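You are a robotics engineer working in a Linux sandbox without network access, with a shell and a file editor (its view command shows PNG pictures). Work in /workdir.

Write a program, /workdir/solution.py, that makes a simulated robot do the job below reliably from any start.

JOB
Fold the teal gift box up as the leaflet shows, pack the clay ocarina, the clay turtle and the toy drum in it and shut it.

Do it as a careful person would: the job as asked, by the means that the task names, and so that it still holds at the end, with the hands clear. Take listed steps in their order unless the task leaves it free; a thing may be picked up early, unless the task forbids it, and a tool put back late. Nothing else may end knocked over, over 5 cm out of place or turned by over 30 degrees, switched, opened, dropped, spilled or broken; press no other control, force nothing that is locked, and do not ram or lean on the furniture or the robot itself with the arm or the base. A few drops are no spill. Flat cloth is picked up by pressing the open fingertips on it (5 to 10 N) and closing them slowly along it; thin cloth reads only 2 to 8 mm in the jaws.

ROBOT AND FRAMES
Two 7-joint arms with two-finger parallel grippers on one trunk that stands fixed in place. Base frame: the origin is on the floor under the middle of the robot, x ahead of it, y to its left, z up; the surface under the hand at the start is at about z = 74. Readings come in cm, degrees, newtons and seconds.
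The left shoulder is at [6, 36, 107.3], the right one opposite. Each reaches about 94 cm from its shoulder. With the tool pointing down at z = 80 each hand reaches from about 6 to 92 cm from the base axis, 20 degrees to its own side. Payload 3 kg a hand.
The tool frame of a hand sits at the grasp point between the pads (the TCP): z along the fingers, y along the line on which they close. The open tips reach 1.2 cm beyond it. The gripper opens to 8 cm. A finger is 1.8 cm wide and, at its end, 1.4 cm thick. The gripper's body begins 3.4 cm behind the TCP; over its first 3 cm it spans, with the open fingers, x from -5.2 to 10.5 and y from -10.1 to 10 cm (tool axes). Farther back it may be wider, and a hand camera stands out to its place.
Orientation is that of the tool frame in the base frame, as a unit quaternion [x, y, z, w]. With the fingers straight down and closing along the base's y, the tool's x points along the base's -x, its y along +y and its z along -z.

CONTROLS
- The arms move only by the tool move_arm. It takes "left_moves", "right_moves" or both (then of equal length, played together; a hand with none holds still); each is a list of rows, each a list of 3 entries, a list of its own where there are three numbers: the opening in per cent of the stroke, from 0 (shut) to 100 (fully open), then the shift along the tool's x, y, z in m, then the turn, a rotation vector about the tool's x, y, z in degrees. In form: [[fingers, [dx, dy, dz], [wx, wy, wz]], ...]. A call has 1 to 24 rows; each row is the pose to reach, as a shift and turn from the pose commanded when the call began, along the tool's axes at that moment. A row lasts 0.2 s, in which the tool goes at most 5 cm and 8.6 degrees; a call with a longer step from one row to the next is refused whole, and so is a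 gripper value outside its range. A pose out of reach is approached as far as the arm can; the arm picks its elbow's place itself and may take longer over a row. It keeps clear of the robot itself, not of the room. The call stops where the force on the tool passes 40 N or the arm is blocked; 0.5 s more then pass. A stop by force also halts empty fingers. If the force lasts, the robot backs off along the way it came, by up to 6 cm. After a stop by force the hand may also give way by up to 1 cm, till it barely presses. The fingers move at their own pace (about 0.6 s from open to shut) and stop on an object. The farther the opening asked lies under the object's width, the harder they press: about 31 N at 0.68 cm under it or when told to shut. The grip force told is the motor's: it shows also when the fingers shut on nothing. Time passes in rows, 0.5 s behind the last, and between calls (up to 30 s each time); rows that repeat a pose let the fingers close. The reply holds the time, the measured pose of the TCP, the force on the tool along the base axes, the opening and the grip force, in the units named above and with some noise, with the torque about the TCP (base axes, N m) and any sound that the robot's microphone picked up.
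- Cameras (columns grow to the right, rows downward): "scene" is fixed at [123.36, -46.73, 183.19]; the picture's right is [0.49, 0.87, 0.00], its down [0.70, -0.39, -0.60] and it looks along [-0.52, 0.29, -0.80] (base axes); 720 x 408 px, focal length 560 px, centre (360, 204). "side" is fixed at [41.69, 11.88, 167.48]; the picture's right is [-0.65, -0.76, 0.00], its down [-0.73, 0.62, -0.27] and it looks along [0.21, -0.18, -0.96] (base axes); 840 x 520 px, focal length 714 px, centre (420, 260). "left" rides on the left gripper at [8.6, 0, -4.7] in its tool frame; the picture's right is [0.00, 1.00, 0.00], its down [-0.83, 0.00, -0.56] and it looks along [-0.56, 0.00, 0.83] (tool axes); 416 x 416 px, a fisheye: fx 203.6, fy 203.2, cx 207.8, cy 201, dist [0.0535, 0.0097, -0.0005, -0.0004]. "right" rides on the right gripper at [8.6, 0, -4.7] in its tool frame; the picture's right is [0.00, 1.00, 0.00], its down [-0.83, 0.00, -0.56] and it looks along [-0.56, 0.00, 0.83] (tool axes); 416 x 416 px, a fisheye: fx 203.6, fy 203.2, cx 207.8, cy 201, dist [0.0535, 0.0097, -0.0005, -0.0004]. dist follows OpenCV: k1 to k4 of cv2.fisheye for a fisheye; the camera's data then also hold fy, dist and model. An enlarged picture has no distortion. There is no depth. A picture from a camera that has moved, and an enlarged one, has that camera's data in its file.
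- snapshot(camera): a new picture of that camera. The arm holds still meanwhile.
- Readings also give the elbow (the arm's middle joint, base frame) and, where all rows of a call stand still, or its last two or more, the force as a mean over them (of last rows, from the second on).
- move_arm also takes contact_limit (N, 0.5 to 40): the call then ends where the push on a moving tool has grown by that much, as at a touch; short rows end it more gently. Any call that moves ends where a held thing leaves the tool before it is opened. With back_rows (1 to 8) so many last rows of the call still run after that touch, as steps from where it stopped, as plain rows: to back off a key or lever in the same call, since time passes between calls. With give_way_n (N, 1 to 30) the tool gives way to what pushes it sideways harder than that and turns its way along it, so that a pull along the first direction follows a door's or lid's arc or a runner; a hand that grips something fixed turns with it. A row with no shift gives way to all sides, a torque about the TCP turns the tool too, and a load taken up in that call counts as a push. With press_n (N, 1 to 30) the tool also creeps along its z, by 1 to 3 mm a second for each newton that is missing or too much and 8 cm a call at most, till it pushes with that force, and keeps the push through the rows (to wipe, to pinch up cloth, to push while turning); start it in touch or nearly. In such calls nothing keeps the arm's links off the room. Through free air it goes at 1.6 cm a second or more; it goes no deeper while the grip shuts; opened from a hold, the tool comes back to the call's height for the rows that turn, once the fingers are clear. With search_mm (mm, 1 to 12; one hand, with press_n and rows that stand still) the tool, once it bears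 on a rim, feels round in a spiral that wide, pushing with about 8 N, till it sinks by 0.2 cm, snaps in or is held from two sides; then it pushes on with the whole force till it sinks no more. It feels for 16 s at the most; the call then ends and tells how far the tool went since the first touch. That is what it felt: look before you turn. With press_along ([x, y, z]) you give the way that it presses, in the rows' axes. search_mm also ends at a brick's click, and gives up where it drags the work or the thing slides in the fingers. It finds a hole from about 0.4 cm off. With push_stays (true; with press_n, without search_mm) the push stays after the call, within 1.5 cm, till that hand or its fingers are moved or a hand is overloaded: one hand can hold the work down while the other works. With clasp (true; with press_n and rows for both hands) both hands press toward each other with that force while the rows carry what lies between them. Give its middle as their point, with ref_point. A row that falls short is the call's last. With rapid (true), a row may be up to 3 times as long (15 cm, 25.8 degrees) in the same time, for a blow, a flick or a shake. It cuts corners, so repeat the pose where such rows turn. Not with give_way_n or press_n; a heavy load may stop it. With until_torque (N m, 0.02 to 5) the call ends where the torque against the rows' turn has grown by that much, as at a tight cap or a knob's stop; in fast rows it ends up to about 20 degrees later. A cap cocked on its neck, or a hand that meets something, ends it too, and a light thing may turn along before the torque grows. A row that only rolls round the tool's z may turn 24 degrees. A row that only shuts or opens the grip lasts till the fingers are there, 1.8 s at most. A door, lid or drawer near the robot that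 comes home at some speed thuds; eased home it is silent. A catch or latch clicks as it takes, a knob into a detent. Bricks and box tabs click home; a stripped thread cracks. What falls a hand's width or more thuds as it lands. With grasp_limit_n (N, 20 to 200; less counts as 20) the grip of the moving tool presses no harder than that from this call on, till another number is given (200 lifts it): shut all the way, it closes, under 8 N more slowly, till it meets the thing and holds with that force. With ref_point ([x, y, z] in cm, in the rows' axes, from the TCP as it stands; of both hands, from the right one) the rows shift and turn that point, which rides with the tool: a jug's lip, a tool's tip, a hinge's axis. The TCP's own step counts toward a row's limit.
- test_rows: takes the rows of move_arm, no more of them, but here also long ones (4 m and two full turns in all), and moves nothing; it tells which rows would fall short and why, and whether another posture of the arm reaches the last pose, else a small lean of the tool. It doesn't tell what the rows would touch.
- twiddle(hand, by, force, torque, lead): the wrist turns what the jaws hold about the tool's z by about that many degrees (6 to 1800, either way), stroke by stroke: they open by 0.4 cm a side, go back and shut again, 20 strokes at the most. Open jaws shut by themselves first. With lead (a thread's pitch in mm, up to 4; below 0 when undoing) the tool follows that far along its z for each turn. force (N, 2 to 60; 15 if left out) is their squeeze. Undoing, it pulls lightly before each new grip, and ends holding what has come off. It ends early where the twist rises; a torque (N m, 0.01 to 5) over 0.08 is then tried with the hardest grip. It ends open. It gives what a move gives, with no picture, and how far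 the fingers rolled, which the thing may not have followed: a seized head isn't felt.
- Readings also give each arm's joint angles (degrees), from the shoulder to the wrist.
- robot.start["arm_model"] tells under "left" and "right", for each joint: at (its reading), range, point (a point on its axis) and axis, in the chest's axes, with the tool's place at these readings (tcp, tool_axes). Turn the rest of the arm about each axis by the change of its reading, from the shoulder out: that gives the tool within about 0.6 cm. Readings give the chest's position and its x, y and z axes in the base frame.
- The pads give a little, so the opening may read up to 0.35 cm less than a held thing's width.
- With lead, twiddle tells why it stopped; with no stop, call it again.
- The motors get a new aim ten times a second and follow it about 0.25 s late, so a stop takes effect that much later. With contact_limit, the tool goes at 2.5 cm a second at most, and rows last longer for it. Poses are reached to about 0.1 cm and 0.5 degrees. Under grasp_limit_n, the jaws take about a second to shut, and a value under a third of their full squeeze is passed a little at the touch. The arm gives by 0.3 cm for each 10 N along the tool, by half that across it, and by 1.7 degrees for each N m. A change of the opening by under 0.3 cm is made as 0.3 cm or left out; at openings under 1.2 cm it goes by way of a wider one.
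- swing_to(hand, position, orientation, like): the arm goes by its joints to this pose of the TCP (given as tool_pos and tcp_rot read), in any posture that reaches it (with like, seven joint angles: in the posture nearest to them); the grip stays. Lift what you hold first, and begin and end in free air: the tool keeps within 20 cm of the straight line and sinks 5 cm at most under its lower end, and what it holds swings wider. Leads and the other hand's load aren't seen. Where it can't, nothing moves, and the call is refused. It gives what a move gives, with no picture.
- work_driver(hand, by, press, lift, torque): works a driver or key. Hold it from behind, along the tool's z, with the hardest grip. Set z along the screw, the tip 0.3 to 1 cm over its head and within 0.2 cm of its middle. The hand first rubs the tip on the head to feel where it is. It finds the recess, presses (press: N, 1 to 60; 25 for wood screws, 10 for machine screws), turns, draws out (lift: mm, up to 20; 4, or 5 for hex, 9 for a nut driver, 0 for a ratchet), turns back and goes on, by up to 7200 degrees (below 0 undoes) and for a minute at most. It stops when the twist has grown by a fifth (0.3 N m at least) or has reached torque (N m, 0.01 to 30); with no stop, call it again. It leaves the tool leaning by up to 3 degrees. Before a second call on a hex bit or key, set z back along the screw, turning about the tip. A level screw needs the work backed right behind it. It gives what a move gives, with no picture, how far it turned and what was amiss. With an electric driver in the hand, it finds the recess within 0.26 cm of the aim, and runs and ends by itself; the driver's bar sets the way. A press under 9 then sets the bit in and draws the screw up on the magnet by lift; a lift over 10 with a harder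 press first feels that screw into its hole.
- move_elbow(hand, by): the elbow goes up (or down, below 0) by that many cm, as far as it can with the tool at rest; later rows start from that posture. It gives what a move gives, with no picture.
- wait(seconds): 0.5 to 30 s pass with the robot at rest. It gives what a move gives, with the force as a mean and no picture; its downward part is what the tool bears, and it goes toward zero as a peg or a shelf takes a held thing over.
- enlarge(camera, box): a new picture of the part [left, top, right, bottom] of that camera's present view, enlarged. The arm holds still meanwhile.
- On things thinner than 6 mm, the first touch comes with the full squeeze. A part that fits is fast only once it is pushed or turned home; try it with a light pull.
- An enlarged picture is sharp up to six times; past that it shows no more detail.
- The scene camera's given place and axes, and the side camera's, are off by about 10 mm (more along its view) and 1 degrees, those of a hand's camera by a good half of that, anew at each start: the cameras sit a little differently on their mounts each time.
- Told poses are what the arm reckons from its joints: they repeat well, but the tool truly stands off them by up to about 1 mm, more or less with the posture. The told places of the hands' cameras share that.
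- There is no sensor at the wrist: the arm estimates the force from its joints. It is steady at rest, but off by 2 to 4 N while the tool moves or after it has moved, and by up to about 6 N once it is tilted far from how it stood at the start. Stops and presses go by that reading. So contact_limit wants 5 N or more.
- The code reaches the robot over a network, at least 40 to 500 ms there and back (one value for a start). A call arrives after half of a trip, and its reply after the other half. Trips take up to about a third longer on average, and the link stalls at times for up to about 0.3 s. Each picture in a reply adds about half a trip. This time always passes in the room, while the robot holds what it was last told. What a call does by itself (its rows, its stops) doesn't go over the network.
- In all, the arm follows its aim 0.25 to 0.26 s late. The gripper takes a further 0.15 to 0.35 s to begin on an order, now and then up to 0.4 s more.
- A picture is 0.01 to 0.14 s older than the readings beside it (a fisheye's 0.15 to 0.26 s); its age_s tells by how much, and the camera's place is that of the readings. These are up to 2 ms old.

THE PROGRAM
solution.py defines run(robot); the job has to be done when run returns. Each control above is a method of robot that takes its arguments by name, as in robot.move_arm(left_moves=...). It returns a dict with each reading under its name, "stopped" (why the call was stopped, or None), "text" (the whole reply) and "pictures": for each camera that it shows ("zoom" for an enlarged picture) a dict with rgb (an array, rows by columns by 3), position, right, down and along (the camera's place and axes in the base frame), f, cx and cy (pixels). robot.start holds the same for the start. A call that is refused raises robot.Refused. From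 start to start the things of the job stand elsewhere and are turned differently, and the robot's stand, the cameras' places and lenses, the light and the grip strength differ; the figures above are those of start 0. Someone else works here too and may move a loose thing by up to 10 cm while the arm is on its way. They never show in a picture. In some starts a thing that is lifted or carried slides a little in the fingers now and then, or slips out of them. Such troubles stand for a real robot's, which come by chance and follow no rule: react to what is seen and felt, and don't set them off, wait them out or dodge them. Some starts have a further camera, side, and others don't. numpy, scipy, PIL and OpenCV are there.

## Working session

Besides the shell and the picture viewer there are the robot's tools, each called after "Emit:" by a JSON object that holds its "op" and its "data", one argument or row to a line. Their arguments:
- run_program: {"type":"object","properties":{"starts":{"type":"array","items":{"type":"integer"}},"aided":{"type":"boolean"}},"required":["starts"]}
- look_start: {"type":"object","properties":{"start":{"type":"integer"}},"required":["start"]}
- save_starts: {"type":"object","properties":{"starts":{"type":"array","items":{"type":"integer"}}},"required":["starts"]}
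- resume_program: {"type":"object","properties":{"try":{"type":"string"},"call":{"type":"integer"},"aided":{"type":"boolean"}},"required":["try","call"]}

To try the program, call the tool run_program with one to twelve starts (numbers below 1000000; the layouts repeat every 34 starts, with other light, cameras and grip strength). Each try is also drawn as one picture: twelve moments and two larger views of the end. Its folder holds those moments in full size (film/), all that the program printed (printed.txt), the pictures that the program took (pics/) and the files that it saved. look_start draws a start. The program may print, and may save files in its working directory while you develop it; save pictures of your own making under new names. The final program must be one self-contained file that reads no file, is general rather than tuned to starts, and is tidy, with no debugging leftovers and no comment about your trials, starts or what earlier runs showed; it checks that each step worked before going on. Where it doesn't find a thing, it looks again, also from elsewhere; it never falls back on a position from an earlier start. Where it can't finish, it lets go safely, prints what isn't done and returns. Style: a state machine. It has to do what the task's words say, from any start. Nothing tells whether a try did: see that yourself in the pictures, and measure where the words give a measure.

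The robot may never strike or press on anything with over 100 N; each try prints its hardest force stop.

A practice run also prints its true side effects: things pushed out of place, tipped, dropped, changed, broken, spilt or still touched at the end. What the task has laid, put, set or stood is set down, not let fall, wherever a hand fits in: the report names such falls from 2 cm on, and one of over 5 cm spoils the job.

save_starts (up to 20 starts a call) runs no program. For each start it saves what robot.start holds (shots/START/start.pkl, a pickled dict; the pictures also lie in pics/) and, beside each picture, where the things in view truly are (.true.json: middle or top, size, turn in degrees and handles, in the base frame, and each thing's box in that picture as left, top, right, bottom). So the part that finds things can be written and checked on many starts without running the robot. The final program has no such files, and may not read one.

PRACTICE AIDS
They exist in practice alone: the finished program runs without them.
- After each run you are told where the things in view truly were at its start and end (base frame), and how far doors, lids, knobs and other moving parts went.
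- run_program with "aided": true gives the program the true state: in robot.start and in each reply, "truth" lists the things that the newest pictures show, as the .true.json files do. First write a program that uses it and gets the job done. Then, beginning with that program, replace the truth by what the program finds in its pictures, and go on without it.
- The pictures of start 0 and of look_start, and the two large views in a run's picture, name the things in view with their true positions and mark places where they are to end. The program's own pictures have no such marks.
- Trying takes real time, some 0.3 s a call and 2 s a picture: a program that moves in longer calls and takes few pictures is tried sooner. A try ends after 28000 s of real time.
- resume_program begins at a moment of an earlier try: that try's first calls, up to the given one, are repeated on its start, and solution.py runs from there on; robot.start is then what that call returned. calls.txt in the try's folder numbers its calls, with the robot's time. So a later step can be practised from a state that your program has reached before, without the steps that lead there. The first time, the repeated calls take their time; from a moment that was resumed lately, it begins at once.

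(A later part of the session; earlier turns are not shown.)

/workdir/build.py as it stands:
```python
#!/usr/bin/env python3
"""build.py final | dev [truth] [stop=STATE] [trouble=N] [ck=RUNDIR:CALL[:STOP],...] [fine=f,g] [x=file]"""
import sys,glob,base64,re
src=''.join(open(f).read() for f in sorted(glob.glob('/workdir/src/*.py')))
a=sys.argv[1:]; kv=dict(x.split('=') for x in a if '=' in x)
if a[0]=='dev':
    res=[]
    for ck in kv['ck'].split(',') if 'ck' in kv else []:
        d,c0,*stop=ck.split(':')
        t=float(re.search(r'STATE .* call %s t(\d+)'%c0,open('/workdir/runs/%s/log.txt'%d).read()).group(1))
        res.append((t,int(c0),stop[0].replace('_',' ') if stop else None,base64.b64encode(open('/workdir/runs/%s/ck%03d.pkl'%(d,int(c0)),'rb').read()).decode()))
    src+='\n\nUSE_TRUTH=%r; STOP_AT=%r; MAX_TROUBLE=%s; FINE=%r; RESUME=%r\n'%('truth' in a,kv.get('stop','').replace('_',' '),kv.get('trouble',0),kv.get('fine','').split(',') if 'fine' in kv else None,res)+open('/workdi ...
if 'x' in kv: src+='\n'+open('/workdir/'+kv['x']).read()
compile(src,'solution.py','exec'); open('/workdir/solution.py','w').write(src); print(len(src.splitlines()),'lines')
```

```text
truly, parts that move: teal gift box left back ear turns from 90 (shut) to 0 (open) degrees: 0 at the start, -45.4 to 164.3 on the way, 89.5 at the end; teal gift box left side turns from 90 (shut) to 0 (open) degrees: -0 at the start, -0 to 151.9 on the way, 90.1 at the end; teal gift box left lid wing turns from 90 (shut) to 0 (open) degrees: 0 at the start, 0 to 172 on the way, 91.6 at the end; teal gift box back wall turns from 90 (shut) to 0 (open) degrees: -0 at the start, -0.6 to 90.5 on the way, 86.6 at the end; teal gift box left front ear turns from 90 (shut) to 0 (open) degrees: -0 at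 the start, -45.4 to 162.3 on the way, 89.6 at the end; teal gift box lid turns from 90 (shut) to 0 (open) degrees: 0 at the start, -0.7 to 95.1 on the way, 95.1 at the end; teal gift box right back ear turns from 90 (shut) to 0 (open) degrees: 0 at the start, -51.5 to 163.8 on the way, 89.5 at the end; teal gift box right side turns from 90 (shut) to 0 (open) degrees: -0 at the start, -0 to 153.7 on the way, 89.9 at the end
Trouble with pack: the toy drum has slipped out
The box is folded, packed and shut.

start 196: the program ran to its end; ended at 877 s after 386 calls; force stops 0; side effects: none; picture: runs/115_start196/film.png
truly, at the start (base frame, cm): teal gift box middle [69.2, -2.0, 74.1], turned 93.0 degrees; clay ocarina middle [89.9, 13.2, 75.1], turned 107.0 degrees; teal gift box inside top [69.0, -2.0, 74.3], turned 93.0 degrees; clay turtle middle [64.6, 16.7, 75.1], turned 131.0 degrees; toy drum middle [56.0, 17.5, 75.1], turned -102.0 degrees; leaflet middle [65.0, 32.3, 87.3], turned 0.0 degrees; teal gift box left lid wing middle [50.4, -12.0, 74.1], turned to 0.0 degrees (shut 90.0, open 0.0); teal gift box left back ear middle [60.0, -12.7, 74.1], turned to 0.0 degrees (shut 90.0, open 0.0); teal gift box lid middle [50.3, -2.9, 74.1], turned to 0.0 degrees (shut 90.0, open 0.0); teal gift box left side middle [69.7, -12.2, 74.1], turned to -0.0 degrees (shut 90.0, open 0.0); teal gift box back wall middle [59.5, -2.5, 74.1], turned to -0.0 degrees (shut 90.0, open 0.0); teal gift box lid flap middle [41.5, -3.3, 74.1], turned to 0.0 degrees (shut 90.0, open 0.0); teal gift box right side middle [68.7, 8.2, 74.1], turned to -0.0 degrees (shut 90.0, open 0.0); teal gift box right back ear middle [59.0, 7.7, 74.1], turned to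 0.0 degrees (shut 90.0, open 0.0); teal gift box right lid wing middle [49.5, 6.2, 74.1], turned to 0.0 degrees (shut 90.0, open 0.0); teal gift box left front ear middle [79.4, -11.7, 74.1], turned to -0.0 degrees (shut 90.0, open 0.0)
truly, at the end (base frame, cm): teal gift box middle [60.4, 0.0, 74.1], turned 89.0 degrees; clay ocarina middle [58.7, -3.0, 75.4], turned -145.0 degrees; teal gift box inside top [60.3, 0.0, 74.3], turned 89.0 degrees; clay turtle middle [58.8, 3.6, 75.4], turned 100.0 degrees; toy drum middle [63.5, 0.3, 75.4], turned -176.0 degrees; leaflet middle [65.0, 32.3, 87.3], turned 0.0 degrees; teal gift box left lid wing middle [59.9, -7.1, 77.1], turned to 92.8 degrees (shut 90.0, open 0.0); teal gift box right lid wing middle [60.0, 7.1, 77.1], turned to 92.4 degrees (shut 90.0, open 0.0); teal gift box left side middle [60.3, -7.6, 76.7], turned to 90.5 degrees (shut 90.0, open 0.0); teal gift box right side middle [60.5, 7.6, 76.7], turned to 90.7 degrees (shut 90.0, open 0.0); teal gift box lid middle [59.7, 0.0, 79.0], turned to 94.5 degrees (shut 90.0, open 0.0); teal gift box wall top middle [67.3, -0.1, 79.3], turned to 85.8 degrees (shut 90.0, open 0.0); teal gift box left back ear middle [53.5, -4.7, 76.7], turned to 89.5 degrees (shut 90.0, open 0.0); teal gift box right back ear middle [53.6, 4.8, 76.7], turned to 89.5 degrees (shut 90.0, open 0.0); teal gift box left front ear middle [67.2, -4.8, 76.7], turned to 89.6 degrees (shut 90.0, open 0.0); teal gift box right front ear middle [67.3, 4.6, 76.7], turned to 89.6 degrees (shut 90.0, open 0.0)
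truly, parts that move: teal gift box left lid wing turns from 90 (shut) to 0 (open) degrees: 0 at the start, 0 to 171.7 on the way, 92.8 at the end; teal gift box left back ear turns from 90 (shut) to 0 (open) degrees: 0 at the start, -48.3 to 165.7 on the way, 89.5 at the end; teal gift box lid turns from 90 (shut) to 0 (open) degrees: 0 at the start, -0.7 to 94.5 on the way, 94.5 at the end; teal gift box left side turns from 90 (shut) to 0 (open) degrees: -0 at the start, -0.1 to 152.8 on the way, 90.5 at the end; teal gift box back wall turns from 90 (shut) to 0 (open) degrees: -0 at the start, -0.6 to 90.5 on the way, 86.5 at the end; teal gift box lid flap turns from 90 (shut) to 0 (open) degrees: 0 at the start, -1.2 to 116 on the way, 85.3 at the end; teal gift box right side turns from 90 (shut) to 0 (open) degrees: -0 at the start, -0 to 151.5 on the way, 90.7 at the end; teal gift box right back ear turns from 90 (shut) to 0 (open) degrees: 0 at the start, -44.2 to 162.2 on the way, 89.5 at the end
The box is folded, packed and shut.

start 180: the program ran to its end; ended at 895 s after 398 calls; force stops 0; side effects: none; picture: runs/115_start180/film.png
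truly, at the start (base frame, cm): teal gift box middle [70.1, -15.7, 74.1], turned 73.0 degrees; clay ocarina middle [77.9, 4.3, 75.1], turned 116.0 degrees; teal gift box inside top [69.9, -15.7, 74.3], turned 73.0 degrees; clay turtle middle [65.3, 6.4, 75.1], turned 52.0 degrees; toy drum middle [57.5, 5.8, 75.1], turned -80.0 degrees; leaflet middle [59.5, 23.5, 87.3], turned -2.0 degrees; teal gift box left back ear middle [57.8, -22.6, 74.1], turned to 0.0 degrees (shut 90.0, open 0.0); teal gift box left side middle [67.0, -25.5, 74.1], turned to -0.0 degrees (shut 90.0, open 0.0); teal gift box left lid wing middle [49.0, -18.7, 74.1], turned to 0.0 degrees (shut 90.0, open 0.0); teal gift box back wall middle [60.8, -12.8, 74.1], turned to -0.0 degrees (shut 90.0, open 0.0); teal gift box left front ear middle [76.3, -28.4, 74.1], turned to -0.0 degrees (shut 90.0, open 0.0); teal gift box lid middle [52.0, -10.1, 74.1], turned to 0.0 degrees (shut 90.0, open 0.0); teal gift box right lid wing middle [54.4, -1.3, 74.1], turned to 0.0 degrees (shut 90.0, open 0.0); teal gift box front wall middle [79.3, -18.6, 74.1], turned to -0.0 degrees (shut 90.0, open 0.0); teal gift box lid flap middle [43.7, -7.5, 74.1], turned to 0.0 degrees (shut 90.0, open 0.0); teal gift box right back ear middle [63.9, -3.1, 74.1], turned to 0.0 degrees (shut 90.0, open 0.0)
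truly, at the end (base frame, cm): teal gift box middle [57.2, -6.4, 74.1], turned 90.0 degrees; clay ocarina middle [56.0, -9.7, 75.4], turned 73.0 degrees; teal gift box inside top [57.1, -6.4, 74.3], turned 90.0 degrees; clay turtle middle [55.8, -3.8, 75.4], turned -84.0 degrees; toy drum middle [60.7, -6.4, 75.4], turned -29.0 degrees; leaflet middle [59.5, 23.5, 87.3], turned -2.0 degrees; teal gift box right lid wing middle [56.8, 0.7, 77.0], turned to 92.1 degrees (shut 90.0, open 0.0); teal gift box left lid wing middle [56.7, -13.6, 77.0], turned to 92.0 degrees (shut 90.0, open 0.0); teal gift box right side middle [57.3, 1.2, 76.7], turned to 91.4 degrees (shut 90.0, open 0.0); teal gift box left side middle [57.2, -14.0, 76.7], turned to 91.5 degrees (shut 90.0, open 0.0); teal gift box lid middle [56.5, -6.4, 79.0], turned to 94.8 degrees (shut 90.0, open 0.0); teal gift box right back ear middle [50.4, -1.7, 76.6], turned to 89.5 degrees (shut 90.0, open 0.0); teal gift box wall top middle [64.1, -6.4, 79.3], turned to 81.8 degrees (shut 90.0, open 0.0); teal gift box left back ear middle [50.4, -11.1, 76.6], turned to 89.5 degrees (shut 90.0, open 0.0); teal gift box right front ear middle [64.1, -1.8, 76.6], turned to 89.6 degrees (shut 90.0, open 0.0); teal gift box left front ear middle [64.1, -11.1, 76.6], turned to 89.6 degrees (shut 90.0, open 0.0)
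truly, parts that move: teal gift box left back ear turns from 90 (shut) to 0 (open) degrees: 0 at the start, -41.6 to 166.5 on the way, 89.5 at the end; teal gift box left side turns from 90 (shut) to 0 (open) degrees: -0 at the start, -0 to 150.9 on the way, 91.5 at the end; teal gift box left lid wing turns from 90 (shut) to 0 (open) degrees: 0 at the start, 0 to 172 on the way, 92 at the end; teal gift box back wall turns from 90 (shut) to 0 (open) degrees: -0 at the start, -0.4 to 90.5 on the way, 86.6 at the end; teal gift box left front ear turns from 90 (shut) to 0 (open) degrees: -0 at the start, -41.7 to 164.1 on the way, 89.6 at the end; teal gift box lid turns from 90 (shut) to 0 (open) degrees: 0 at the start, -0.7 to 94.8 on the way, 94.8 at the end; teal gift box right lid wing turns from 90 (shut) to 0 (open) degrees: 0 at the start, 0 to 171.3 on the way, 92.1 at the end; teal gift box front wall turns from 90 (shut) to 0 (open) degrees: -0 at the start, -0 to 90.4 on the way, 89.5 at the end
The box is folded, packed and shut.

start 191: the program ran to its end; ended at 773 s after 375 calls; force stops 0; side effects: none; picture: runs/115_start191/film.png
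truly, at the start (base frame, cm): teal gift box middle [59.7, -3.4, 74.1], turned 96.0 degrees; clay ocarina middle [77.4, 12.1, 75.1], turned -88.0 degrees; teal gift box inside top [59.6, -3.5, 74.3], turned 96.0 degrees; clay turtle middle [66.6, 15.2, 75.1], turned 84.0 degrees; toy drum middle [46.2, 11.9, 75.1], turned -163.0 degrees; leaflet middle [68.9, 33.4, 87.3], turned -4.0 degrees; teal gift box left back ear middle [51.1, -14.6, 74.1], turned to 0.0 degrees (shut 90.0, open 0.0); teal gift box left side middle [60.8, -13.6, 74.1], turned to -0.0 degrees (shut 90.0, open 0.0); teal gift box left lid wing middle [41.5, -14.5, 74.1], turned to 0.0 degrees (shut 90.0, open 0.0); teal gift box back wall middle [50.1, -4.4, 74.1], turned to -0.0 degrees (shut 90.0, open 0.0); teal gift box lid middle [40.9, -5.4, 74.1], turned to -0.0 degrees (shut 90.0, open 0.0); teal gift box left front ear middle [70.5, -12.6, 74.1], turned to -0.0 degrees (shut 90.0, open 0.0); teal gift box right front ear middle [68.4, 7.7, 74.1], turned to -0.0 degrees (shut 90.0, open 0.0); teal gift box lid flap middle [32.2, -6.3, 74.1], turned to -0.0 degrees (shut 90.0, open 0.0); teal gift box right side middle [58.7, 6.7, 74.1], turned to -0.0 degrees (shut 90.0, open 0.0); teal gift box front wall middle [69.4, -2.4, 74.1], turned to -0.0 degrees (shut 90.0, open 0.0)
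truly, at the end (base frame, cm): teal gift box middle [59.3, -2.4, 74.1], turned 90.0 degrees; clay ocarina middle [58.1, -5.7, 75.4], turned -92.0 degrees; teal gift box inside top [59.2, -2.4, 74.3], turned 90.0 degrees; clay turtle middle [57.8, 1.1, 75.4], turned 91.0 degrees; toy drum middle [62.5, -1.5, 75.4], turned -62.0 degrees; teal gift box left lid wing middle [58.9, -9.6, 77.1], turned to 90.1 degrees (shut 90.0, open 0.0); teal gift box right lid wing middle [58.9, 4.8, 77.1], turned to 90.8 degrees (shut 90.0, open 0.0); teal gift box left side middle [59.3, -10.0, 76.7], turned to 89.5 degrees (shut 90.0, open 0.0); teal gift box right side middle [59.4, 5.3, 76.7], turned to 89.5 degrees (shut 90.0, open 0.0); teal gift box lid middle [58.6, -2.4, 79.1], turned to 93.8 degrees (shut 90.0, open 0.0); teal gift box right back ear middle [52.5, 2.5, 76.7], turned to 89.5 degrees (shut 90.0, open 0.0); teal gift box wall top middle [66.2, -2.4, 79.3], turned to 83.6 degrees (shut 90.0, open 0.0); teal gift box left back ear middle [52.5, -7.1, 76.7], turned to 89.4 degrees (shut 90.0, open 0.0); teal gift box left front ear middle [66.2, -7.1, 76.7], turned to 89.6 degrees (shut 90.0, open 0.0); teal gift box right front ear middle [66.2, 2.3, 76.7], turned to 89.6 degrees (shut 90.0, open 0.0); leaflet middle [68.9, 33.4, 87.3], turned -4.0 degrees
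truly, parts that move: teal gift box left back ear turns from 90 (shut) to 0 (open) degrees: 0 at the start, -41.1 to 159.3 on the way, 89.4 at the end; teal gift box left side turns from 90 (shut) to 0 (open) degrees: -0 at the start, -0 to 150.8 on the way, 89.5 at the end; teal gift box left lid wing turns from 90 (shut) to 0 (open) degrees: 0 at the start, 0 to 171 on the way, 90.1 at the end; teal gift box back wall turns from 90 (shut) to 0 (open) degrees: -0 at the start, -0.5 to 90.5 on the way, 86.6 at the end; teal gift box lid turns from 90 (shut) to 0 (open) degrees: -0 at the start, -0.8 to 93.8 on the way, 93.8 at the end; teal gift box left front ear turns from 90 (shut) to 0 (open) degrees: -0 at the start, -41.2 to 159.2 on the way, 89.6 at the end; teal gift box right front ear turns from 90 (shut) to 0 (open) degrees: -0 at the start, -46 to 158.6 on the way, 89.6 at the end; teal gift box lid flap turns from 90 (shut) to 0 (open) degrees: -0 at the start, -0.1 to 105.9 on the way, 85.9 at the end
The box is folded, packed and shut.

start 170: the program ran to its end; ended at 892 s after 385 calls; force stops 0; side effects: none; picture: runs/115_start170/film.png
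truly, at the start (base frame, cm): teal gift box middle [58.2, -15.0, 74.1], turned -91.0 degrees; clay ocarina middle [72.7, 8.8, 75.1], turned -10.0 degrees; teal gift box inside top [58.4, -15.0, 74.3], turned -91.0 degrees; clay turtle middle [60.0, 6.8, 75.1], turned 84.0 degrees; toy drum middle [53.0, 8.3, 75.1], turned 108.0 degrees; leaflet middle [56.7, 23.9, 87.3], turned 1.0 degrees; teal gift box front wall middle [48.5, -14.8, 74.1], turned to -0.0 degrees (shut 90.0, open 0.0); teal gift box wall top middle [45.6, -14.7, 74.1], turned to -0.0 degrees (shut 90.0, open 0.0); teal gift box right front ear middle [48.3, -25.0, 74.1], turned to -0.0 degrees (shut 90.0, open 0.0); teal gift box inner wall middle [42.8, -14.7, 74.1], turned to 0.0 degrees (shut 90.0, open 0.0); teal gift box right side middle [58.0, -25.2, 74.1], turned to -0.0 degrees (shut 90.0, open 0.0); teal gift box left front ear middle [48.7, -4.6, 74.1], turned to -0.0 degrees (shut 90.0, open 0.0); teal gift box left side middle [58.5, -4.8, 74.1], turned to -0.0 degrees (shut 90.0, open 0.0); teal gift box back wall middle [68.0, -15.3, 74.1], turned to -0.0 degrees (shut 90.0, open 0.0); teal gift box right back ear middle [67.7, -25.4, 74.1], turned to 0.0 degrees (shut 90.0, open 0.0); teal gift box left back ear middle [68.2, -5.1, 74.1], turned to 0.0 degrees (shut 90.0, open 0.0)
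truly, at the end (base frame, cm): teal gift box middle [56.4, -7.3, 74.1], turned 89.0 degrees; clay ocarina middle [55.3, -4.1, 75.4], turned 127.0 degrees; teal gift box inside top [56.3, -7.3, 74.3], turned 89.0 degrees; clay turtle middle [55.3, -9.6, 75.4], turned 62.0 degrees; toy drum middle [60.0, -7.7, 75.4], turned 47.0 degrees; leaflet middle [56.7, 23.9, 87.3], turned 1.0 degrees; teal gift box right lid wing middle [56.0, -0.2, 77.0], turned to 92.4 degrees (shut 90.0, open 0.0); teal gift box right side middle [56.5, 0.4, 76.7], turned to 90.0 degrees (shut 90.0, open 0.0); teal gift box left lid wing middle [55.9, -14.4, 77.0], turned to 91.5 degrees (shut 90.0, open 0.0); teal gift box left side middle [56.4, -14.9, 76.7], turned to 91.5 degrees (shut 90.0, open 0.0); teal gift box lid middle [55.7, -7.3, 78.9], turned to 95.1 degrees (shut 90.0, open 0.0); teal gift box right back ear middle [49.6, -2.4, 76.7], turned to 89.5 degrees (shut 90.0, open 0.0); teal gift box wall top middle [63.3, -7.3, 79.3], turned to 88.4 degrees (shut 90.0, open 0.0); teal gift box right front ear middle [63.3, -2.6, 76.7], turned to 89.6 degrees (shut 90.0, open 0.0); teal gift box left back ear middle [49.5, -11.9, 76.6], turned to 89.5 degrees (shut 90.0, open 0.0); teal gift box left front ear middle [63.2, -12.0, 76.6], turned to 89.6 degrees (shut 90.0, open 0.0)
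truly, parts that move: teal gift box front wall turns from 90 (shut) to 0 (open) degrees: -0 at the start, -0 to 90.6 on the way, 89.4 at the end; teal gift box wall top turns from 90 (shut) to 0 (open) degrees: -0 at the start, -0 to 97.8 on the way, 88.4 at the end; teal gift box right front ear turns from 90 (shut) to 0 (open) degrees: -0 at the start, -49.4 to 163.6 on the way, 89.6 at the end; teal gift box inner wall turns from 90 (shut) to 0 (open) degrees: 0 at the start, -0.5 to 110.2 on the way, 90.8 at the end; teal gift box right side turns from 90 (shut) to 0 (open) degrees: -0 at the start, -0 to 153.1 on the way, 90 at the end; teal gift box left front ear turns from 90 (shut) to 0 (open) degrees: -0 at the start, -49.9 to 161.6 on the way, 89.6 at the end; teal gift box left side turns from 90 (shut) to 0 (open) degrees: -0 at the start, -0 to 153.2 on the way, 91.5 at the end; teal gift box back wall turns from 90 (shut) to 0 (open) degrees: -0 at the start, -0.1 to 90.5 on the way, 86.7 at the end
The box is folded, packed and shut.

start 176: the program ran to its end; ended at 954 s after 418 calls; force stops 0; side effects: none; picture: runs/115_start176/film.png
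truly, at the start (base frame, cm): teal gift box middle [51.8, -1.6, 74.1], turned -114.0 degrees; clay ocarina middle [69.7, 21.8, 75.1], turned -45.0 degrees; teal gift box inside top [52.0, -1.7, 74.3], turned -114.0 degrees; clay turtle middle [70.3, 11.7, 75.1], turned -14.0 degrees; toy drum middle [61.8, 17.7, 75.1], turned 70.0 degrees; leaflet middle [58.5, 37.2, 87.3], turned 2.0 degrees; teal gift box right side middle [47.6, -10.9, 74.1], turned to -0.0 degrees (shut 90.0, open 0.0); teal gift box right back ear middle [56.4, -14.9, 74.1], turned to 0.0 degrees (shut 90.0, open 0.0); teal gift box back wall middle [60.7, -5.6, 74.1], turned to -0.0 degrees (shut 90.0, open 0.0); teal gift box right front ear middle [38.7, -6.9, 74.1], turned to -0.0 degrees (shut 90.0, open 0.0); teal gift box right lid wing middle [65.6, -17.8, 74.1], turned to 0.0 degrees (shut 90.0, open 0.0); teal gift box lid middle [69.1, -9.4, 74.1], turned to 0.0 degrees (shut 90.0, open 0.0); teal gift box front wall middle [42.9, 2.4, 74.1], turned to -0.0 degrees (shut 90.0, open 0.0); teal gift box wall top middle [40.3, 3.6, 74.1], turned to -0.0 degrees (shut 90.0, open 0.0); teal gift box left side middle [56.0, 7.7, 74.1], turned to -0.0 degrees (shut 90.0, open 0.0); teal gift box left back ear middle [64.8, 3.7, 74.1], turned to 0.0 degrees (shut 90.0, open 0.0)
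truly, at the end (base frame, cm): teal gift box middle [56.9, -4.9, 74.1], turned 89.0 degrees; clay ocarina middle [55.1, -2.0, 75.4], turned 92.0 degrees; teal gift box inside top [56.7, -4.9, 74.3], turned 89.0 degrees; clay turtle middle [54.9, -7.3, 75.4], turned 130.0 degrees; toy drum middle [59.9, -4.5, 75.4], turned 156.0 degrees; teal gift box right lid wing middle [56.5, 2.2, 77.0], turned to 92.4 degrees (shut 90.0, open 0.0); teal gift box left lid wing middle [56.3, -12.1, 77.0], turned to 91.5 degrees (shut 90.0, open 0.0); teal gift box right side middle [56.9, 2.7, 76.7], turned to 89.9 degrees (shut 90.0, open 0.0); teal gift box left side middle [56.8, -12.5, 76.7], turned to 91.5 degrees (shut 90.0, open 0.0); teal gift box lid middle [56.2, -4.9, 79.0], turned to 94.6 degrees (shut 90.0, open 0.0); teal gift box right back ear middle [50.1, 0.0, 76.7], turned to 89.5 degrees (shut 90.0, open 0.0); teal gift box wall top middle [63.7, -5.0, 79.3], turned to 83.1 degrees (shut 90.0, open 0.0); teal gift box left back ear middle [50.0, -9.6, 76.6], turned to 89.5 degrees (shut 90.0, open 0.0); teal gift box right front ear middle [63.8, -0.3, 76.7], turned to 89.6 degrees (shut 90.0, open 0.0); teal gift box left front ear middle [63.6, -9.6, 76.6], turned to 89.6 degrees (shut 90.0, open 0.0); teal gift box back wall middle [49.6, -4.8, 76.7], turned to 87.7 degrees (shut 90.0, open 0.0)
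truly, parts that move: teal gift box right side turns from 90 (shut) to 0 (open) degrees: -0 at the start, -8.5 to 152 on the way, 89.9 at the end; teal gift box right back ear turns from 90 (shut) to 0 (open) degrees: 0 at the start, -45.6 to 162.6 on the way, 89.5 at the end; teal gift box back wall turns from 90 (shut) to 0 (open) degrees: -0 at the start, -0.1 to 90.5 on the way, 87.7 at the end; teal gift box right front ear turns from 90 (shut) to 0 (open) degrees: -0 at the start, -45.6 to 162.8 on the way, 89.6 at the end; teal gift box right lid wing turns from 90 (shut) to 0 (open) degrees: 0 at the start, 0 to 171.5 on the way, 92.4 at the end; teal gift box lid turns from 90 (shut) to 0 (open) degrees: 0 at the start, -0.7 to 94.6 on the way, 94.6 at the end; teal gift box front wall turns from 90 (shut) to 0 (open) degrees: -0 at the start, -0.1 to 90.6 on the way, 89.5 at the end; teal gift box wall top turns from 90 (shut) to 0 (open) degrees: -0 at the start, -0 to 97.6 on the way, 83.1 at the end
Trouble with inner wall: the right hand slipped off the ears
Trouble with shut: the right hand did not get hold of the card
The box is folded, packed and shut.

start 185: the program ran to its end; ended at 840 s after 408 calls; force stops 0; side effects: none; picture: runs/115_start185/film.png
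truly, at the start (base frame, cm): teal gift box middle [53.0, -5.7, 74.1], turned -92.0 degrees; clay ocarina middle [66.3, 11.3, 75.1], turned 101.0 degrees; teal gift box inside top [53.1, -5.7, 74.3], turned -92.0 degrees; clay turtle middle [57.2, 10.2, 75.1], turned 64.0 degrees; toy drum middle [46.3, 12.6, 75.1], turned 154.0 degrees; leaflet middle [55.0, 27.4, 87.3], turned 2.0 degrees; teal gift box right back ear middle [62.3, -16.3, 74.1], turned to 0.0 degrees (shut 90.0, open 0.0); teal gift box right side middle [52.6, -15.9, 74.1], turned to -0.0 degrees (shut 90.0, open 0.0); teal gift box back wall middle [62.7, -6.1, 74.1], turned to -0.0 degrees (shut 90.0, open 0.0); teal gift box right lid wing middle [71.9, -15.6, 74.1], turned to 0.0 degrees (shut 90.0, open 0.0); teal gift box lid middle [71.9, -6.4, 74.1], turned to 0.0 degrees (shut 90.0, open 0.0); teal gift box right front ear middle [42.9, -15.6, 74.1], turned to -0.0 degrees (shut 90.0, open 0.0); teal gift box front wall middle [43.3, -5.4, 74.1], turned to -0.0 degrees (shut 90.0, open 0.0); teal gift box left back ear middle [63.0, 4.1, 74.1], turned to 0.0 degrees (shut 90.0, open 0.0); teal gift box left side middle [53.4, 4.5, 74.1], turned to -0.0 degrees (shut 90.0, open 0.0); teal gift box wall top middle [40.4, -5.3, 74.1], turned to -0.0 degrees (shut 90.0, open 0.0)
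truly, at the end (base frame, cm): teal gift box middle [56.4, -7.2, 74.1], turned 89.0 degrees; clay ocarina middle [54.9, -4.0, 75.4], turned 89.0 degrees; teal gift box inside top [56.3, -7.2, 74.3], turned 89.0 degrees; clay turtle middle [54.8, -9.6, 75.4], turned 86.0 degrees; toy drum middle [59.7, -6.8, 75.4], turned -169.0 degrees; teal gift box right lid wing middle [56.0, 0.0, 77.0], turned to 90.3 degrees (shut 90.0, open 0.0); teal gift box left lid wing middle [55.9, -14.3, 77.0], turned to 91.0 degrees (shut 90.0, open 0.0); teal gift box right side middle [56.5, 0.5, 76.7], turned to 89.9 degrees (shut 90.0, open 0.0); teal gift box left side middle [56.4, -14.7, 76.7], turned to 91.4 degrees (shut 90.0, open 0.0); leaflet middle [55.0, 27.4, 87.3], turned 2.0 degrees; teal gift box lid middle [55.7, -7.2, 79.0], turned to 94.7 degrees (shut 90.0, open 0.0); teal gift box right back ear middle [49.6, -2.3, 76.7], turned to 89.5 degrees (shut 90.0, open 0.0); teal gift box wall top middle [63.3, -7.2, 79.3], turned to 84.2 degrees (shut 90.0, open 0.0); teal gift box left back ear middle [49.5, -11.8, 76.6], turned to 89.5 degrees (shut 90.0, open 0.0); teal gift box right front ear middle [63.3, -2.5, 76.7], turned to 89.6 degrees (shut 90.0, open 0.0); teal gift box left front ear middle [63.2, -11.9, 76.6], turned to 89.6 degrees (shut 90.0, open 0.0)
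truly, parts that move: teal gift box right back ear turns from 90 (shut) to 0 (open) degrees: 0 at the start, -60 to 164.1 on the way, 89.5 at the end; teal gift box right side turns from 90 (shut) to 0 (open) degrees: -0 at the start, -8.5 to 156 on the way, 89.9 at the end; teal gift box back wall turns from 90 (shut) to 0 (open) degrees: -0 at the start, -0.1 to 90.5 on the way, 86.6 at the end; teal gift box right lid wing turns from 90 (shut) to 0 (open) degrees: 0 at the start, 0 to 171.1 on the way, 90.3 at the end; teal gift box lid turns from 90 (shut) to 0 (open) degrees: 0 at the start, -0.9 to 94.7 on the way, 94.7 at the end; teal gift box right front ear turns from 90 (shut) to 0 (open) degrees: -0 at the start, -60 to 164.7 on the way, 89.6 at the end; teal gift box front wall turns from 90 (shut) to 0 (open) degrees: -0 at the start, -0 to 90.6 on the way, 89.5 at the end; teal gift box left back ear turns from 90 (shut) to 0 (open) degrees: 0 at the start, -50.4 to 163 on the way, 89.5 at the end
Trouble with sides: stopped in row 1 (right hand): the arm was blocked (hand on something outside); the commanded pose is now the measured one
While letting go: stopped in row 1 (left hand): the arm was blocked (hand on something outside); the commanded pose is now the measured one
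While letting go: stopped in row 1 (left hand): the arm was blocked (arm near the other arm); the commanded pose is now the measured one
Trouble with pack: the toy drum was missed
The box is folded, packed and shut.

start 194: the program ran to its end; ended at 1097 s after 459 calls; force stops 3, the hardest at 44 N; side effects: none; picture: runs/115_start194/film.png
truly, at the start (base frame, cm): teal gift box middle [55.5, -0.3, 74.1], turned -121.0 degrees; clay ocarina middle [59.2, 21.1, 75.1], turned -24.0 degrees; teal gift box inside top [55.6, -0.4, 74.3], turned -121.0 degrees; clay turtle middle [67.2, 21.3, 75.1], turned -17.0 degrees; toy drum middle [49.6, 23.4, 75.1], turned 70.0 degrees; teal gift box right side middle [50.2, -9.1, 74.1], turned to -0.0 degrees (shut 90.0, open 0.0); teal gift box right front ear middle [41.9, -4.1, 74.1], turned to -0.0 degrees (shut 90.0, open 0.0); teal gift box front wall middle [47.1, 4.7, 74.1], turned to -0.0 degrees (shut 90.0, open 0.0); leaflet middle [53.0, 39.5, 87.3], turned -3.0 degrees; teal gift box wall top middle [44.7, 6.2, 74.1], turned to -0.0 degrees (shut 90.0, open 0.0); teal gift box right back ear middle [58.5, -14.1, 74.1], turned to 0.0 degrees (shut 90.0, open 0.0); teal gift box inner wall middle [42.2, 7.6, 74.1], turned to 0.0 degrees (shut 90.0, open 0.0); teal gift box back wall middle [63.8, -5.3, 74.1], turned to -0.0 degrees (shut 90.0, open 0.0); teal gift box left side middle [60.7, 8.4, 74.1], turned to -0.0 degrees (shut 90.0, open 0.0); teal gift box left front ear middle [52.4, 13.4, 74.1], turned to -0.0 degrees (shut 90.0, open 0.0); teal gift box right lid wing middle [67.3, -18.1, 74.1], turned to 0.0 degrees (shut 90.0, open 0.0)
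truly, at the end (base frame, cm): teal gift box middle [56.2, -4.7, 74.1], turned 90.0 degrees; clay ocarina middle [54.6, -1.3, 75.4], turned 91.0 degrees; teal gift box inside top [56.1, -4.7, 74.3], turned 90.0 degrees; clay turtle middle [54.7, -6.9, 75.4], turned 91.0 degrees; toy drum middle [59.6, -4.2, 75.4], turned 8.0 degrees; teal gift box right lid wing middle [55.8, 2.4, 77.1], turned to 92.2 degrees (shut 90.0, open 0.0); teal gift box left lid wing middle [55.7, -11.8, 77.1], turned to 92.2 degrees (shut 90.0, open 0.0); teal gift box right side middle [56.3, 3.0, 76.7], turned to 90.0 degrees (shut 90.0, open 0.0); teal gift box left side middle [56.2, -12.3, 76.7], turned to 91.5 degrees (shut 90.0, open 0.0); teal gift box lid middle [55.5, -4.7, 79.0], turned to 94.4 degrees (shut 90.0, open 0.0); teal gift box right back ear middle [49.4, 0.1, 76.7], turned to 89.5 degrees (shut 90.0, open 0.0); teal gift box wall top middle [63.1, -4.7, 79.3], turned to 82.5 degrees (shut 90.0, open 0.0); teal gift box left back ear middle [49.4, -9.4, 76.6], turned to 89.5 degrees (shut 90.0, open 0.0); teal gift box right front ear middle [63.1, 0.0, 76.7], turned to 89.6 degrees (shut 90.0, open 0.0); teal gift box left front ear middle [63.1, -9.4, 76.6], turned to 89.6 degrees (shut 90.0, open 0.0); teal gift box back wall middle [49.0, -4.7, 76.7], turned to 87.7 degrees (shut 90.0, open 0.0)
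truly, parts that move: teal gift box right side turns from 90 (shut) to 0 (open) degrees: -0 at the start, -9.8 to 151.5 on the way, 90 at the end; teal gift box right front ear turns from 90 (shut) to 0 (open) degrees: -0 at the start, -43.8 to 160.6 on the way, 89.6 at the end; teal gift box front wall turns from 90 (shut) to 0 (open) degrees: -0 at the start, -0.1 to 90.2 on the way, 89.5 at the end; teal gift box wall top turns from 90 (shut) to 0 (open) degrees: -0 at the start, -0 to 97.7 on the way, 82.5 at the end; teal gift box right back ear turns from 90 (shut) to 0 (open) degrees: 0 at the start, -43.7 to 165.2 on the way, 89.5 at the end; teal gift box inner wall turns from 90 (shut) to 0 (open) degrees: 0 at the start, 0 to 109.9 on the way, 96.6 at the end; teal gift box back wall turns from 90 (shut) to 0 (open) degrees: -0 at the start, -0.4 to 90.5 on the way, 87.7 at the end; teal gift box left side turns from 90 (shut) to 0 (open) degrees: -0 at the start, -0 to 153.1 on the way, 91.5 at the end
Trouble with front wall: stopped in row 5 (left hand): the force on the tool passed its limit at 40 N (the readings are from after the stop); the commanded pose is now the measured one
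Trouble with front wall: stopped in row 5 (left hand): the force on the tool passed its limit at 40 N (the readings are from after the stop); the commanded pose is now the measured one
Trouble with front wall: stopped in row 5 (left hand): the force on the tool passed its limit at 44 N (the readings are from after the stop); the commanded pose is now the measured one
Trouble with shut: the right hand did not get hold of the card
The box is folded, packed and shut.

start 195: the program ran to its end; ended at 873 s after 429 calls; force stops 0; side effects: none; picture: runs/115_start195/film.png
truly, at the start (base frame, cm): teal gift box middle [46.8, -8.3, 74.1], turned -80.0 degrees; clay ocarina middle [81.4, 6.2, 75.1], turned -26.0 degrees; teal gift box inside top [47.0, -8.3, 74.3], turned -80.0 degrees; clay turtle middle [67.4, 13.1, 75.1], turned -11.0 degrees; toy drum middle [41.9, 10.4, 75.1], turned 178.0 degrees; leaflet middle [59.0, 32.2, 87.3], turned 1.0 degrees; teal gift box right side middle [48.5, -18.4, 74.1], turned to -0.0 degrees (shut 90.0, open 0.0); teal gift box right back ear middle [58.1, -16.8, 74.1], turned to 0.0 degrees (shut 90.0, open 0.0); teal gift box right front ear middle [38.9, -20.0, 74.1], turned to -0.0 degrees (shut 90.0, open 0.0); teal gift box left back ear middle [54.6, 3.4, 74.1], turned to 0.0 degrees (shut 90.0, open 0.0); teal gift box left lid wing middle [64.3, 3.9, 74.1], turned to 0.0 degrees (shut 90.0, open 0.0); teal gift box back wall middle [56.4, -6.7, 74.1], turned to -0.0 degrees (shut 90.0, open 0.0); teal gift box right lid wing middle [67.3, -14.1, 74.1], turned to 0.0 degrees (shut 90.0, open 0.0); teal gift box front wall middle [37.2, -10.0, 74.1], turned to -0.0 degrees (shut 90.0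, open 0.0); teal gift box left side middle [45.1, 1.7, 74.1], turned to -0.0 degrees (shut 90.0, open 0.0); teal gift box wall top middle [34.4, -10.4, 74.1], turned to -0.0 degrees (shut 90.0, open 0.0)
truly, at the end (base frame, cm): teal gift box middle [56.7, -7.3, 74.1], turned 90.0 degrees; clay ocarina middle [54.9, -3.7, 75.4], turned -109.0 degrees; teal gift box inside top [56.5, -7.3, 74.3], turned 90.0 degrees; clay turtle middle [55.0, -9.8, 75.4], turned 94.0 degrees; toy drum middle [59.6, -6.9, 75.4], turned -158.0 degrees; teal gift box right lid wing middle [56.1, -0.2, 77.0], turned to 90.4 degrees (shut 90.0, open 0.0); teal gift box left lid wing middle [56.2, -14.5, 77.0], turned to 90.0 degrees (shut 90.0, open 0.0); teal gift box right side middle [56.6, 0.3, 76.7], turned to 89.7 degrees (shut 90.0, open 0.0); teal gift box left side middle [56.7, -15.0, 76.7], turned to 90.3 degrees (shut 90.0, open 0.0); teal gift box lid middle [56.0, -7.3, 79.0], turned to 94.8 degrees (shut 90.0, open 0.0); teal gift box right back ear middle [49.8, -2.6, 76.7], turned to 89.5 degrees (shut 90.0, open 0.0); teal gift box wall top middle [63.5, -7.3, 79.3], turned to 87.5 degrees (shut 90.0, open 0.0); teal gift box left back ear middle [49.8, -12.1, 76.7], turned to 89.5 degrees (shut 90.0, open 0.0); teal gift box right front ear middle [63.5, -2.6, 76.7], turned to 89.6 degrees (shut 90.0, open 0.0); teal gift box left front ear middle [63.5, -12.0, 76.7], turned to 89.6 degrees (shut 90.0, open 0.0); teal gift box inner wall middle [63.1, -7.3, 76.8], turned to 91.7 degrees (shut 90.0, open 0.0)
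truly, parts that move: teal gift box right side turns from 90 (shut) to 0 (open) degrees: -0 at the start, -7.1 to 152.7 on the way, 89.7 at the end; teal gift box right back ear turns from 90 (shut) to 0 (open) degrees: 0 at the start, -48 to 163.3 on the way, 89.5 at the end; teal gift box right front ear turns from 90 (shut) to 0 (open) degrees: -0 at the start, -48 to 162.4 on the way, 89.6 at the end; teal gift box left back ear turns from 90 (shut) to 0 (open) degrees: 0 at the start, -46.3 to 163.3 on the way, 89.5 at the end; teal gift box left lid wing turns from 90 (shut) to 0 (open) degrees: 0 at the start, 0 to 170.5 on the way, 90 at the end; teal gift box back wall turns from 90 (shut) to 0 (open) degrees: -0 at the start, -0.1 to 90.5 on the way, 86.7 at the end; teal gift box right lid wing turns from 90 (shut) to 0 (open) degrees: 0 at the start, 0 to 171 on the way, 90.4 at the end; teal gift box front wall turns from 90 (shut) to 0 (open) degrees: -0 at the start, -0.7 to 90.5 on the way, 89.4 at the end
Trouble with front wall: the left hand did not get hold of the card
Trouble with inner wall: the right hand slipped off the ears
The box is folded, packed and shut.

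start 197: the program ran to its end; ended at 838 s after 389 calls; force stops 0; side effects: none; picture: runs/115_start197/film.png
truly, at the start (base frame, cm): teal gift box middle [56.4, -21.0, 74.1], turned -93.0 degrees; clay ocarina middle [74.5, -1.1, 75.1], turned -73.0 degrees; teal gift box inside top [56.5, -21.1, 74.3], turned -93.0 degrees; clay turtle middle [60.9, 2.7, 75.1], turned 28.0 degrees; toy drum middle [50.7, 5.1, 75.1], turned 118.0 degrees; leaflet middle [56.3, 19.8, 87.3], turned 0.0 degrees; teal gift box right front ear middle [46.2, -30.8, 74.1], turned to -0.0 degrees (shut 90.0, open 0.0); teal gift box front wall middle [46.6, -20.6, 74.1], turned to -0.0 degrees (shut 90.0, open 0.0); teal gift box wall top middle [43.8, -20.5, 74.1], turned to -0.0 degrees (shut 90.0, open 0.0); teal gift box right side middle [55.9, -31.3, 74.1], turned to -0.0 degrees (shut 90.0, open 0.0); teal gift box inner wall middle [40.9, -20.3, 74.1], turned to 0.0 degrees (shut 90.0, open 0.0); teal gift box left front ear middle [47.1, -10.4, 74.1], turned to -0.0 degrees (shut 90.0, open 0.0); teal gift box right back ear middle [65.6, -31.7, 74.1], turned to 0.0 degrees (shut 90.0, open 0.0); teal gift box left side middle [56.8, -10.8, 74.1], turned to -0.0 degrees (shut 90.0, open 0.0); teal gift box back wall middle [66.1, -21.5, 74.1], turned to -0.0 degrees (shut 90.0, open 0.0); teal gift box left back ear middle [66.5, -11.3, 74.1], turned to 0.0 degrees (shut 90.0, open 0.0)
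truly, at the end (base frame, cm): teal gift box middle [56.1, -7.1, 74.1], turned 89.0 degrees; clay ocarina middle [54.7, -3.8, 75.4], turned 100.0 degrees; teal gift box inside top [56.0, -7.1, 74.3], turned 89.0 degrees; clay turtle middle [54.9, -9.3, 75.4], turned 66.0 degrees; toy drum middle [59.7, -6.6, 75.4], turned 43.0 degrees; leaflet middle [56.3, 19.8, 87.3], turned 0.0 degrees; teal gift box right lid wing middle [55.7, 0.1, 77.0], turned to 90.9 degrees (shut 90.0, open 0.0); teal gift box right side middle [56.2, 0.5, 76.7], turned to 89.9 degrees (shut 90.0, open 0.0); teal gift box left lid wing middle [55.6, -14.3, 77.0], turned to 90.1 degrees (shut 90.0, open 0.0); teal gift box left side middle [56.0, -14.7, 76.7], turned to 91.0 degrees (shut 90.0, open 0.0); teal gift box lid middle [55.4, -7.1, 78.9], turned to 94.9 degrees (shut 90.0, open 0.0); teal gift box right back ear middle [49.3, -2.2, 76.7], turned to 89.5 degrees (shut 90.0, open 0.0); teal gift box wall top middle [63.0, -7.2, 79.3], turned to 85.8 degrees (shut 90.0, open 0.0); teal gift box right front ear middle [63.0, -2.5, 76.7], turned to 89.6 degrees (shut 90.0, open 0.0); teal gift box left back ear middle [49.2, -11.8, 76.6], turned to 89.5 degrees (shut 90.0, open 0.0); teal gift box left front ear middle [62.9, -11.9, 76.6], turned to 89.6 degrees (shut 90.0, open 0.0)
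truly, parts that move: teal gift box right front ear turns from 90 (shut) to 0 (open) degrees: -0 at the start, -53.2 to 162.9 on the way, 89.6 at the end; teal gift box front wall turns from 90 (shut) to 0 (open) degrees: -0 at the start, -0.3 to 90.6 on the way, 89.5 at the end; teal gift box wall top turns from 90 (shut) to 0 (open) degrees: -0 at the start, -0 to 97.6 on the way, 85.8 at the end; teal gift box right side turns from 90 (shut) to 0 (open) degrees: -0 at the start, -0 to 154.1 on the way, 89.9 at the end; teal gift box inner wall turns from 90 (shut) to 0 (open) degrees: 0 at the start, -2 to 105.4 on the way, 93.4 at the end; teal gift box left front ear turns from 90 (shut) to 0 (open) degrees: -0 at the start, -49.1 to 162.8 on the way, 89.6 at the end; teal gift box right back ear turns from 90 (shut) to 0 (open) degrees: 0 at the start, -53.2 to 168.1 on the way, 89.5 at the end; teal gift box left side turns from 90 (shut) to 0 (open) degrees: -0 at the start, -0 to 153 on the way, 91 at the end
The box is folded, packed and shut.
```

```bash
cd /workdir; python3 dev/ends.py 115; cat dev/ends.py; cat dev/adopt.py
```

```text
"""ends.py RUNPREFIX : for each try, the last look into the packed tray and the last look at the shut box"""
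import sys,glob,cv2,numpy as np,re
sys.path.insert(0,'/workdir/dev')
tiles=[]
for r in sorted(glob.glob('/workdir/runs/%s_*'%sys.argv[1])):
    c=[l.split() for l in open(r+'/calls.txt')]; e=[int(l[0]) for l in c if l[-1]=='enlarge']
    pics=sorted(glob.glob(r+'/pics/*_zoom.png'))
    pairs=[i for i,n in enumerate(e) if n-1 in e]
    col=[]
    for i in (pairs[-2],pairs[-1]):
        im=cv2.imread(pics[i]); h,w=im.shape[:2]; im=cv2.resize(im[int(.12*h):int(.72*h),int(.2*w):int(.8*w)],(250,250),interpolation=cv2.INTER_CUBIC); col.append(im)
    cv2.putText(col[0],r.split('start')[1],(4,18),0,0.6,(255,255,255),2)
    tiles.append(np.vstack(col))
while len(tiles)%6: tiles.append(tiles[0]*0)
cv2.imwrite('/tmp/ends.png',np.vstack([np.hstack(tiles[i:i+6]) for i in range(0,len(tiles),6)]))
"""adopt.py RUN CALL STATE [k=v..] : makes a checkpoint for a run of the final build from its pictures"""
from v1 import *
import json,glob,os,re
from PIL import Image
raw=pickle.load(open(sorted(glob.glob('/workdir/runs/079_start55/look*.pkl'))[0],'rb'))['views'][0]
REL=np.c_[raw['picture']['right'],raw['picture']['down'],raw['picture']['along']].T@raw['axes']
def views(run,call,mounts=None):
    out=[]
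    for h,n in zip(HANDS,(call-1,call)):
        e=[int(l.split()[0]) for l in open('/workdir/runs/%s/calls.txt'%run) if 'enlarge' in l]; f=sorted(glob.glob('/workdir/runs/%s/pics/*_zoom.png'%run))[e.index(n)]
        p=json.load(open(f[:-3]+'json')); p['rgb']=np.array(Image.open(f).convert('RGB'))
        v=View(h,p,np.c_[p['right'],p['down'],p['along']]@REL); out.append(v)
        if mounts: v.mount(mounts[h])
    return out
def pairs(run):
    c=[l.split() for l in open('/workdir/runs/%s/calls.txt'%run)]; e=[int(l[0]) for l in c if l[-1]=='enlarge']
    return [n for n in e if n-1 in e],{int(l[0]):float(l[1]) for l in c}
def survey(run):
    P,_=pairs(run); V=sum((views(run,n) for n in P[:3]),[])
    box,mounts=calibrate(V,min(search_box(V[:2],{}),key=lambda b:misfit(V[:2],b))); desk=Desk(V,box)
    return box,mounts,desk,{n:find_toy(V,k,desk,box) for n,k in KINDS.items()}
if __name__=='__main__':
    run,call,state=sys.argv[1],int(sys.argv[2]),sys.argv[3].replace('_',' ')
    box,mounts,desk,toys=survey(run); V=views(run,call,mounts)
    folds={**TRAY,'back wall':25,'flap':48,'left wing':93,'right wing':93}
    for a in sys.argv[4:]: k,v=a.split('='); folds[k.replace('_',' ')]=float(v)
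    b=min((fit_box(V,x,TOP) for x in search_box(V,folds)),key=lambda b:misfit(V,b))
    toys.update({n:t for n,k in KINDS.items() for t in [find_toy(V,k,desk,b)] if t})
    print(b.stand,'%.3f'%misfit(V,b),{k:round(b.folds[k]) for k in TOP},{n:b.local(t.place)[:2] for n,t in toys.items()})
    pickle.dump(dict(state=state,mounts=mounts,loose=TOP,stand=b.stand,folds=b.folds,toys={n:tuple(t) for n,t in toys.items()},desk=desk.__dict__,clicks=1),open('/workdir/runs/%s/ck%03d.pkl'%(run,call),'wb'))
    open('/workdir/runs/%s/log.txt'%run,'a').write('STATE %s call %d t%.0f\n'%(state,call,pairs(run)[1][call]))
```

View /tmp/ends.png

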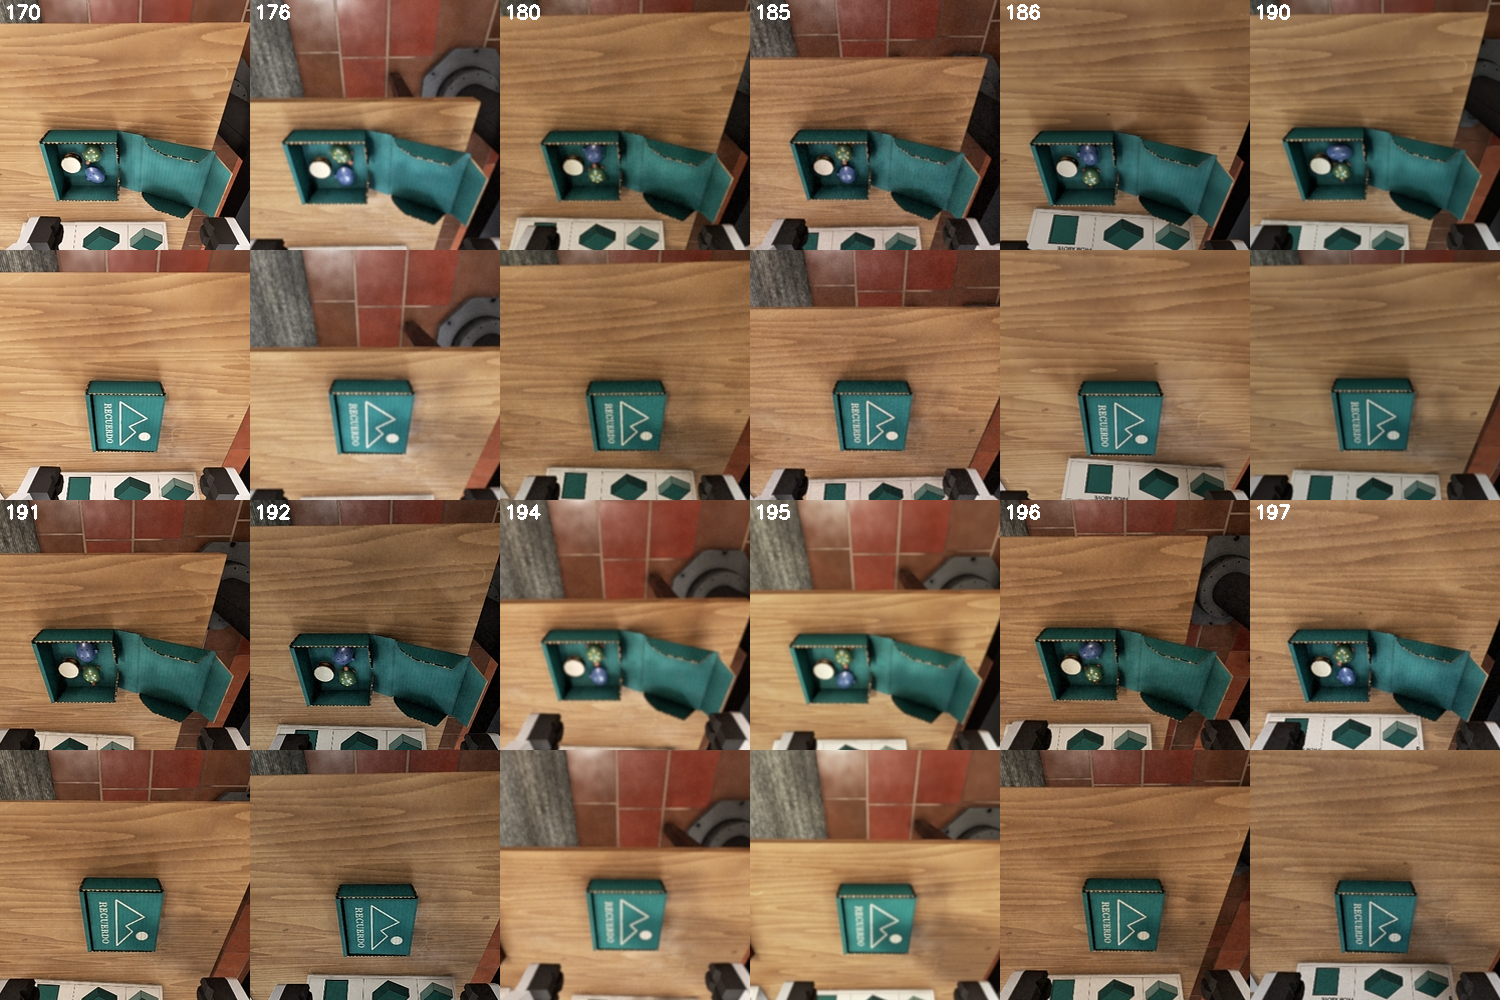

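```bash
cd /workdir
./build.py dev
```

```text
1833 lines
```

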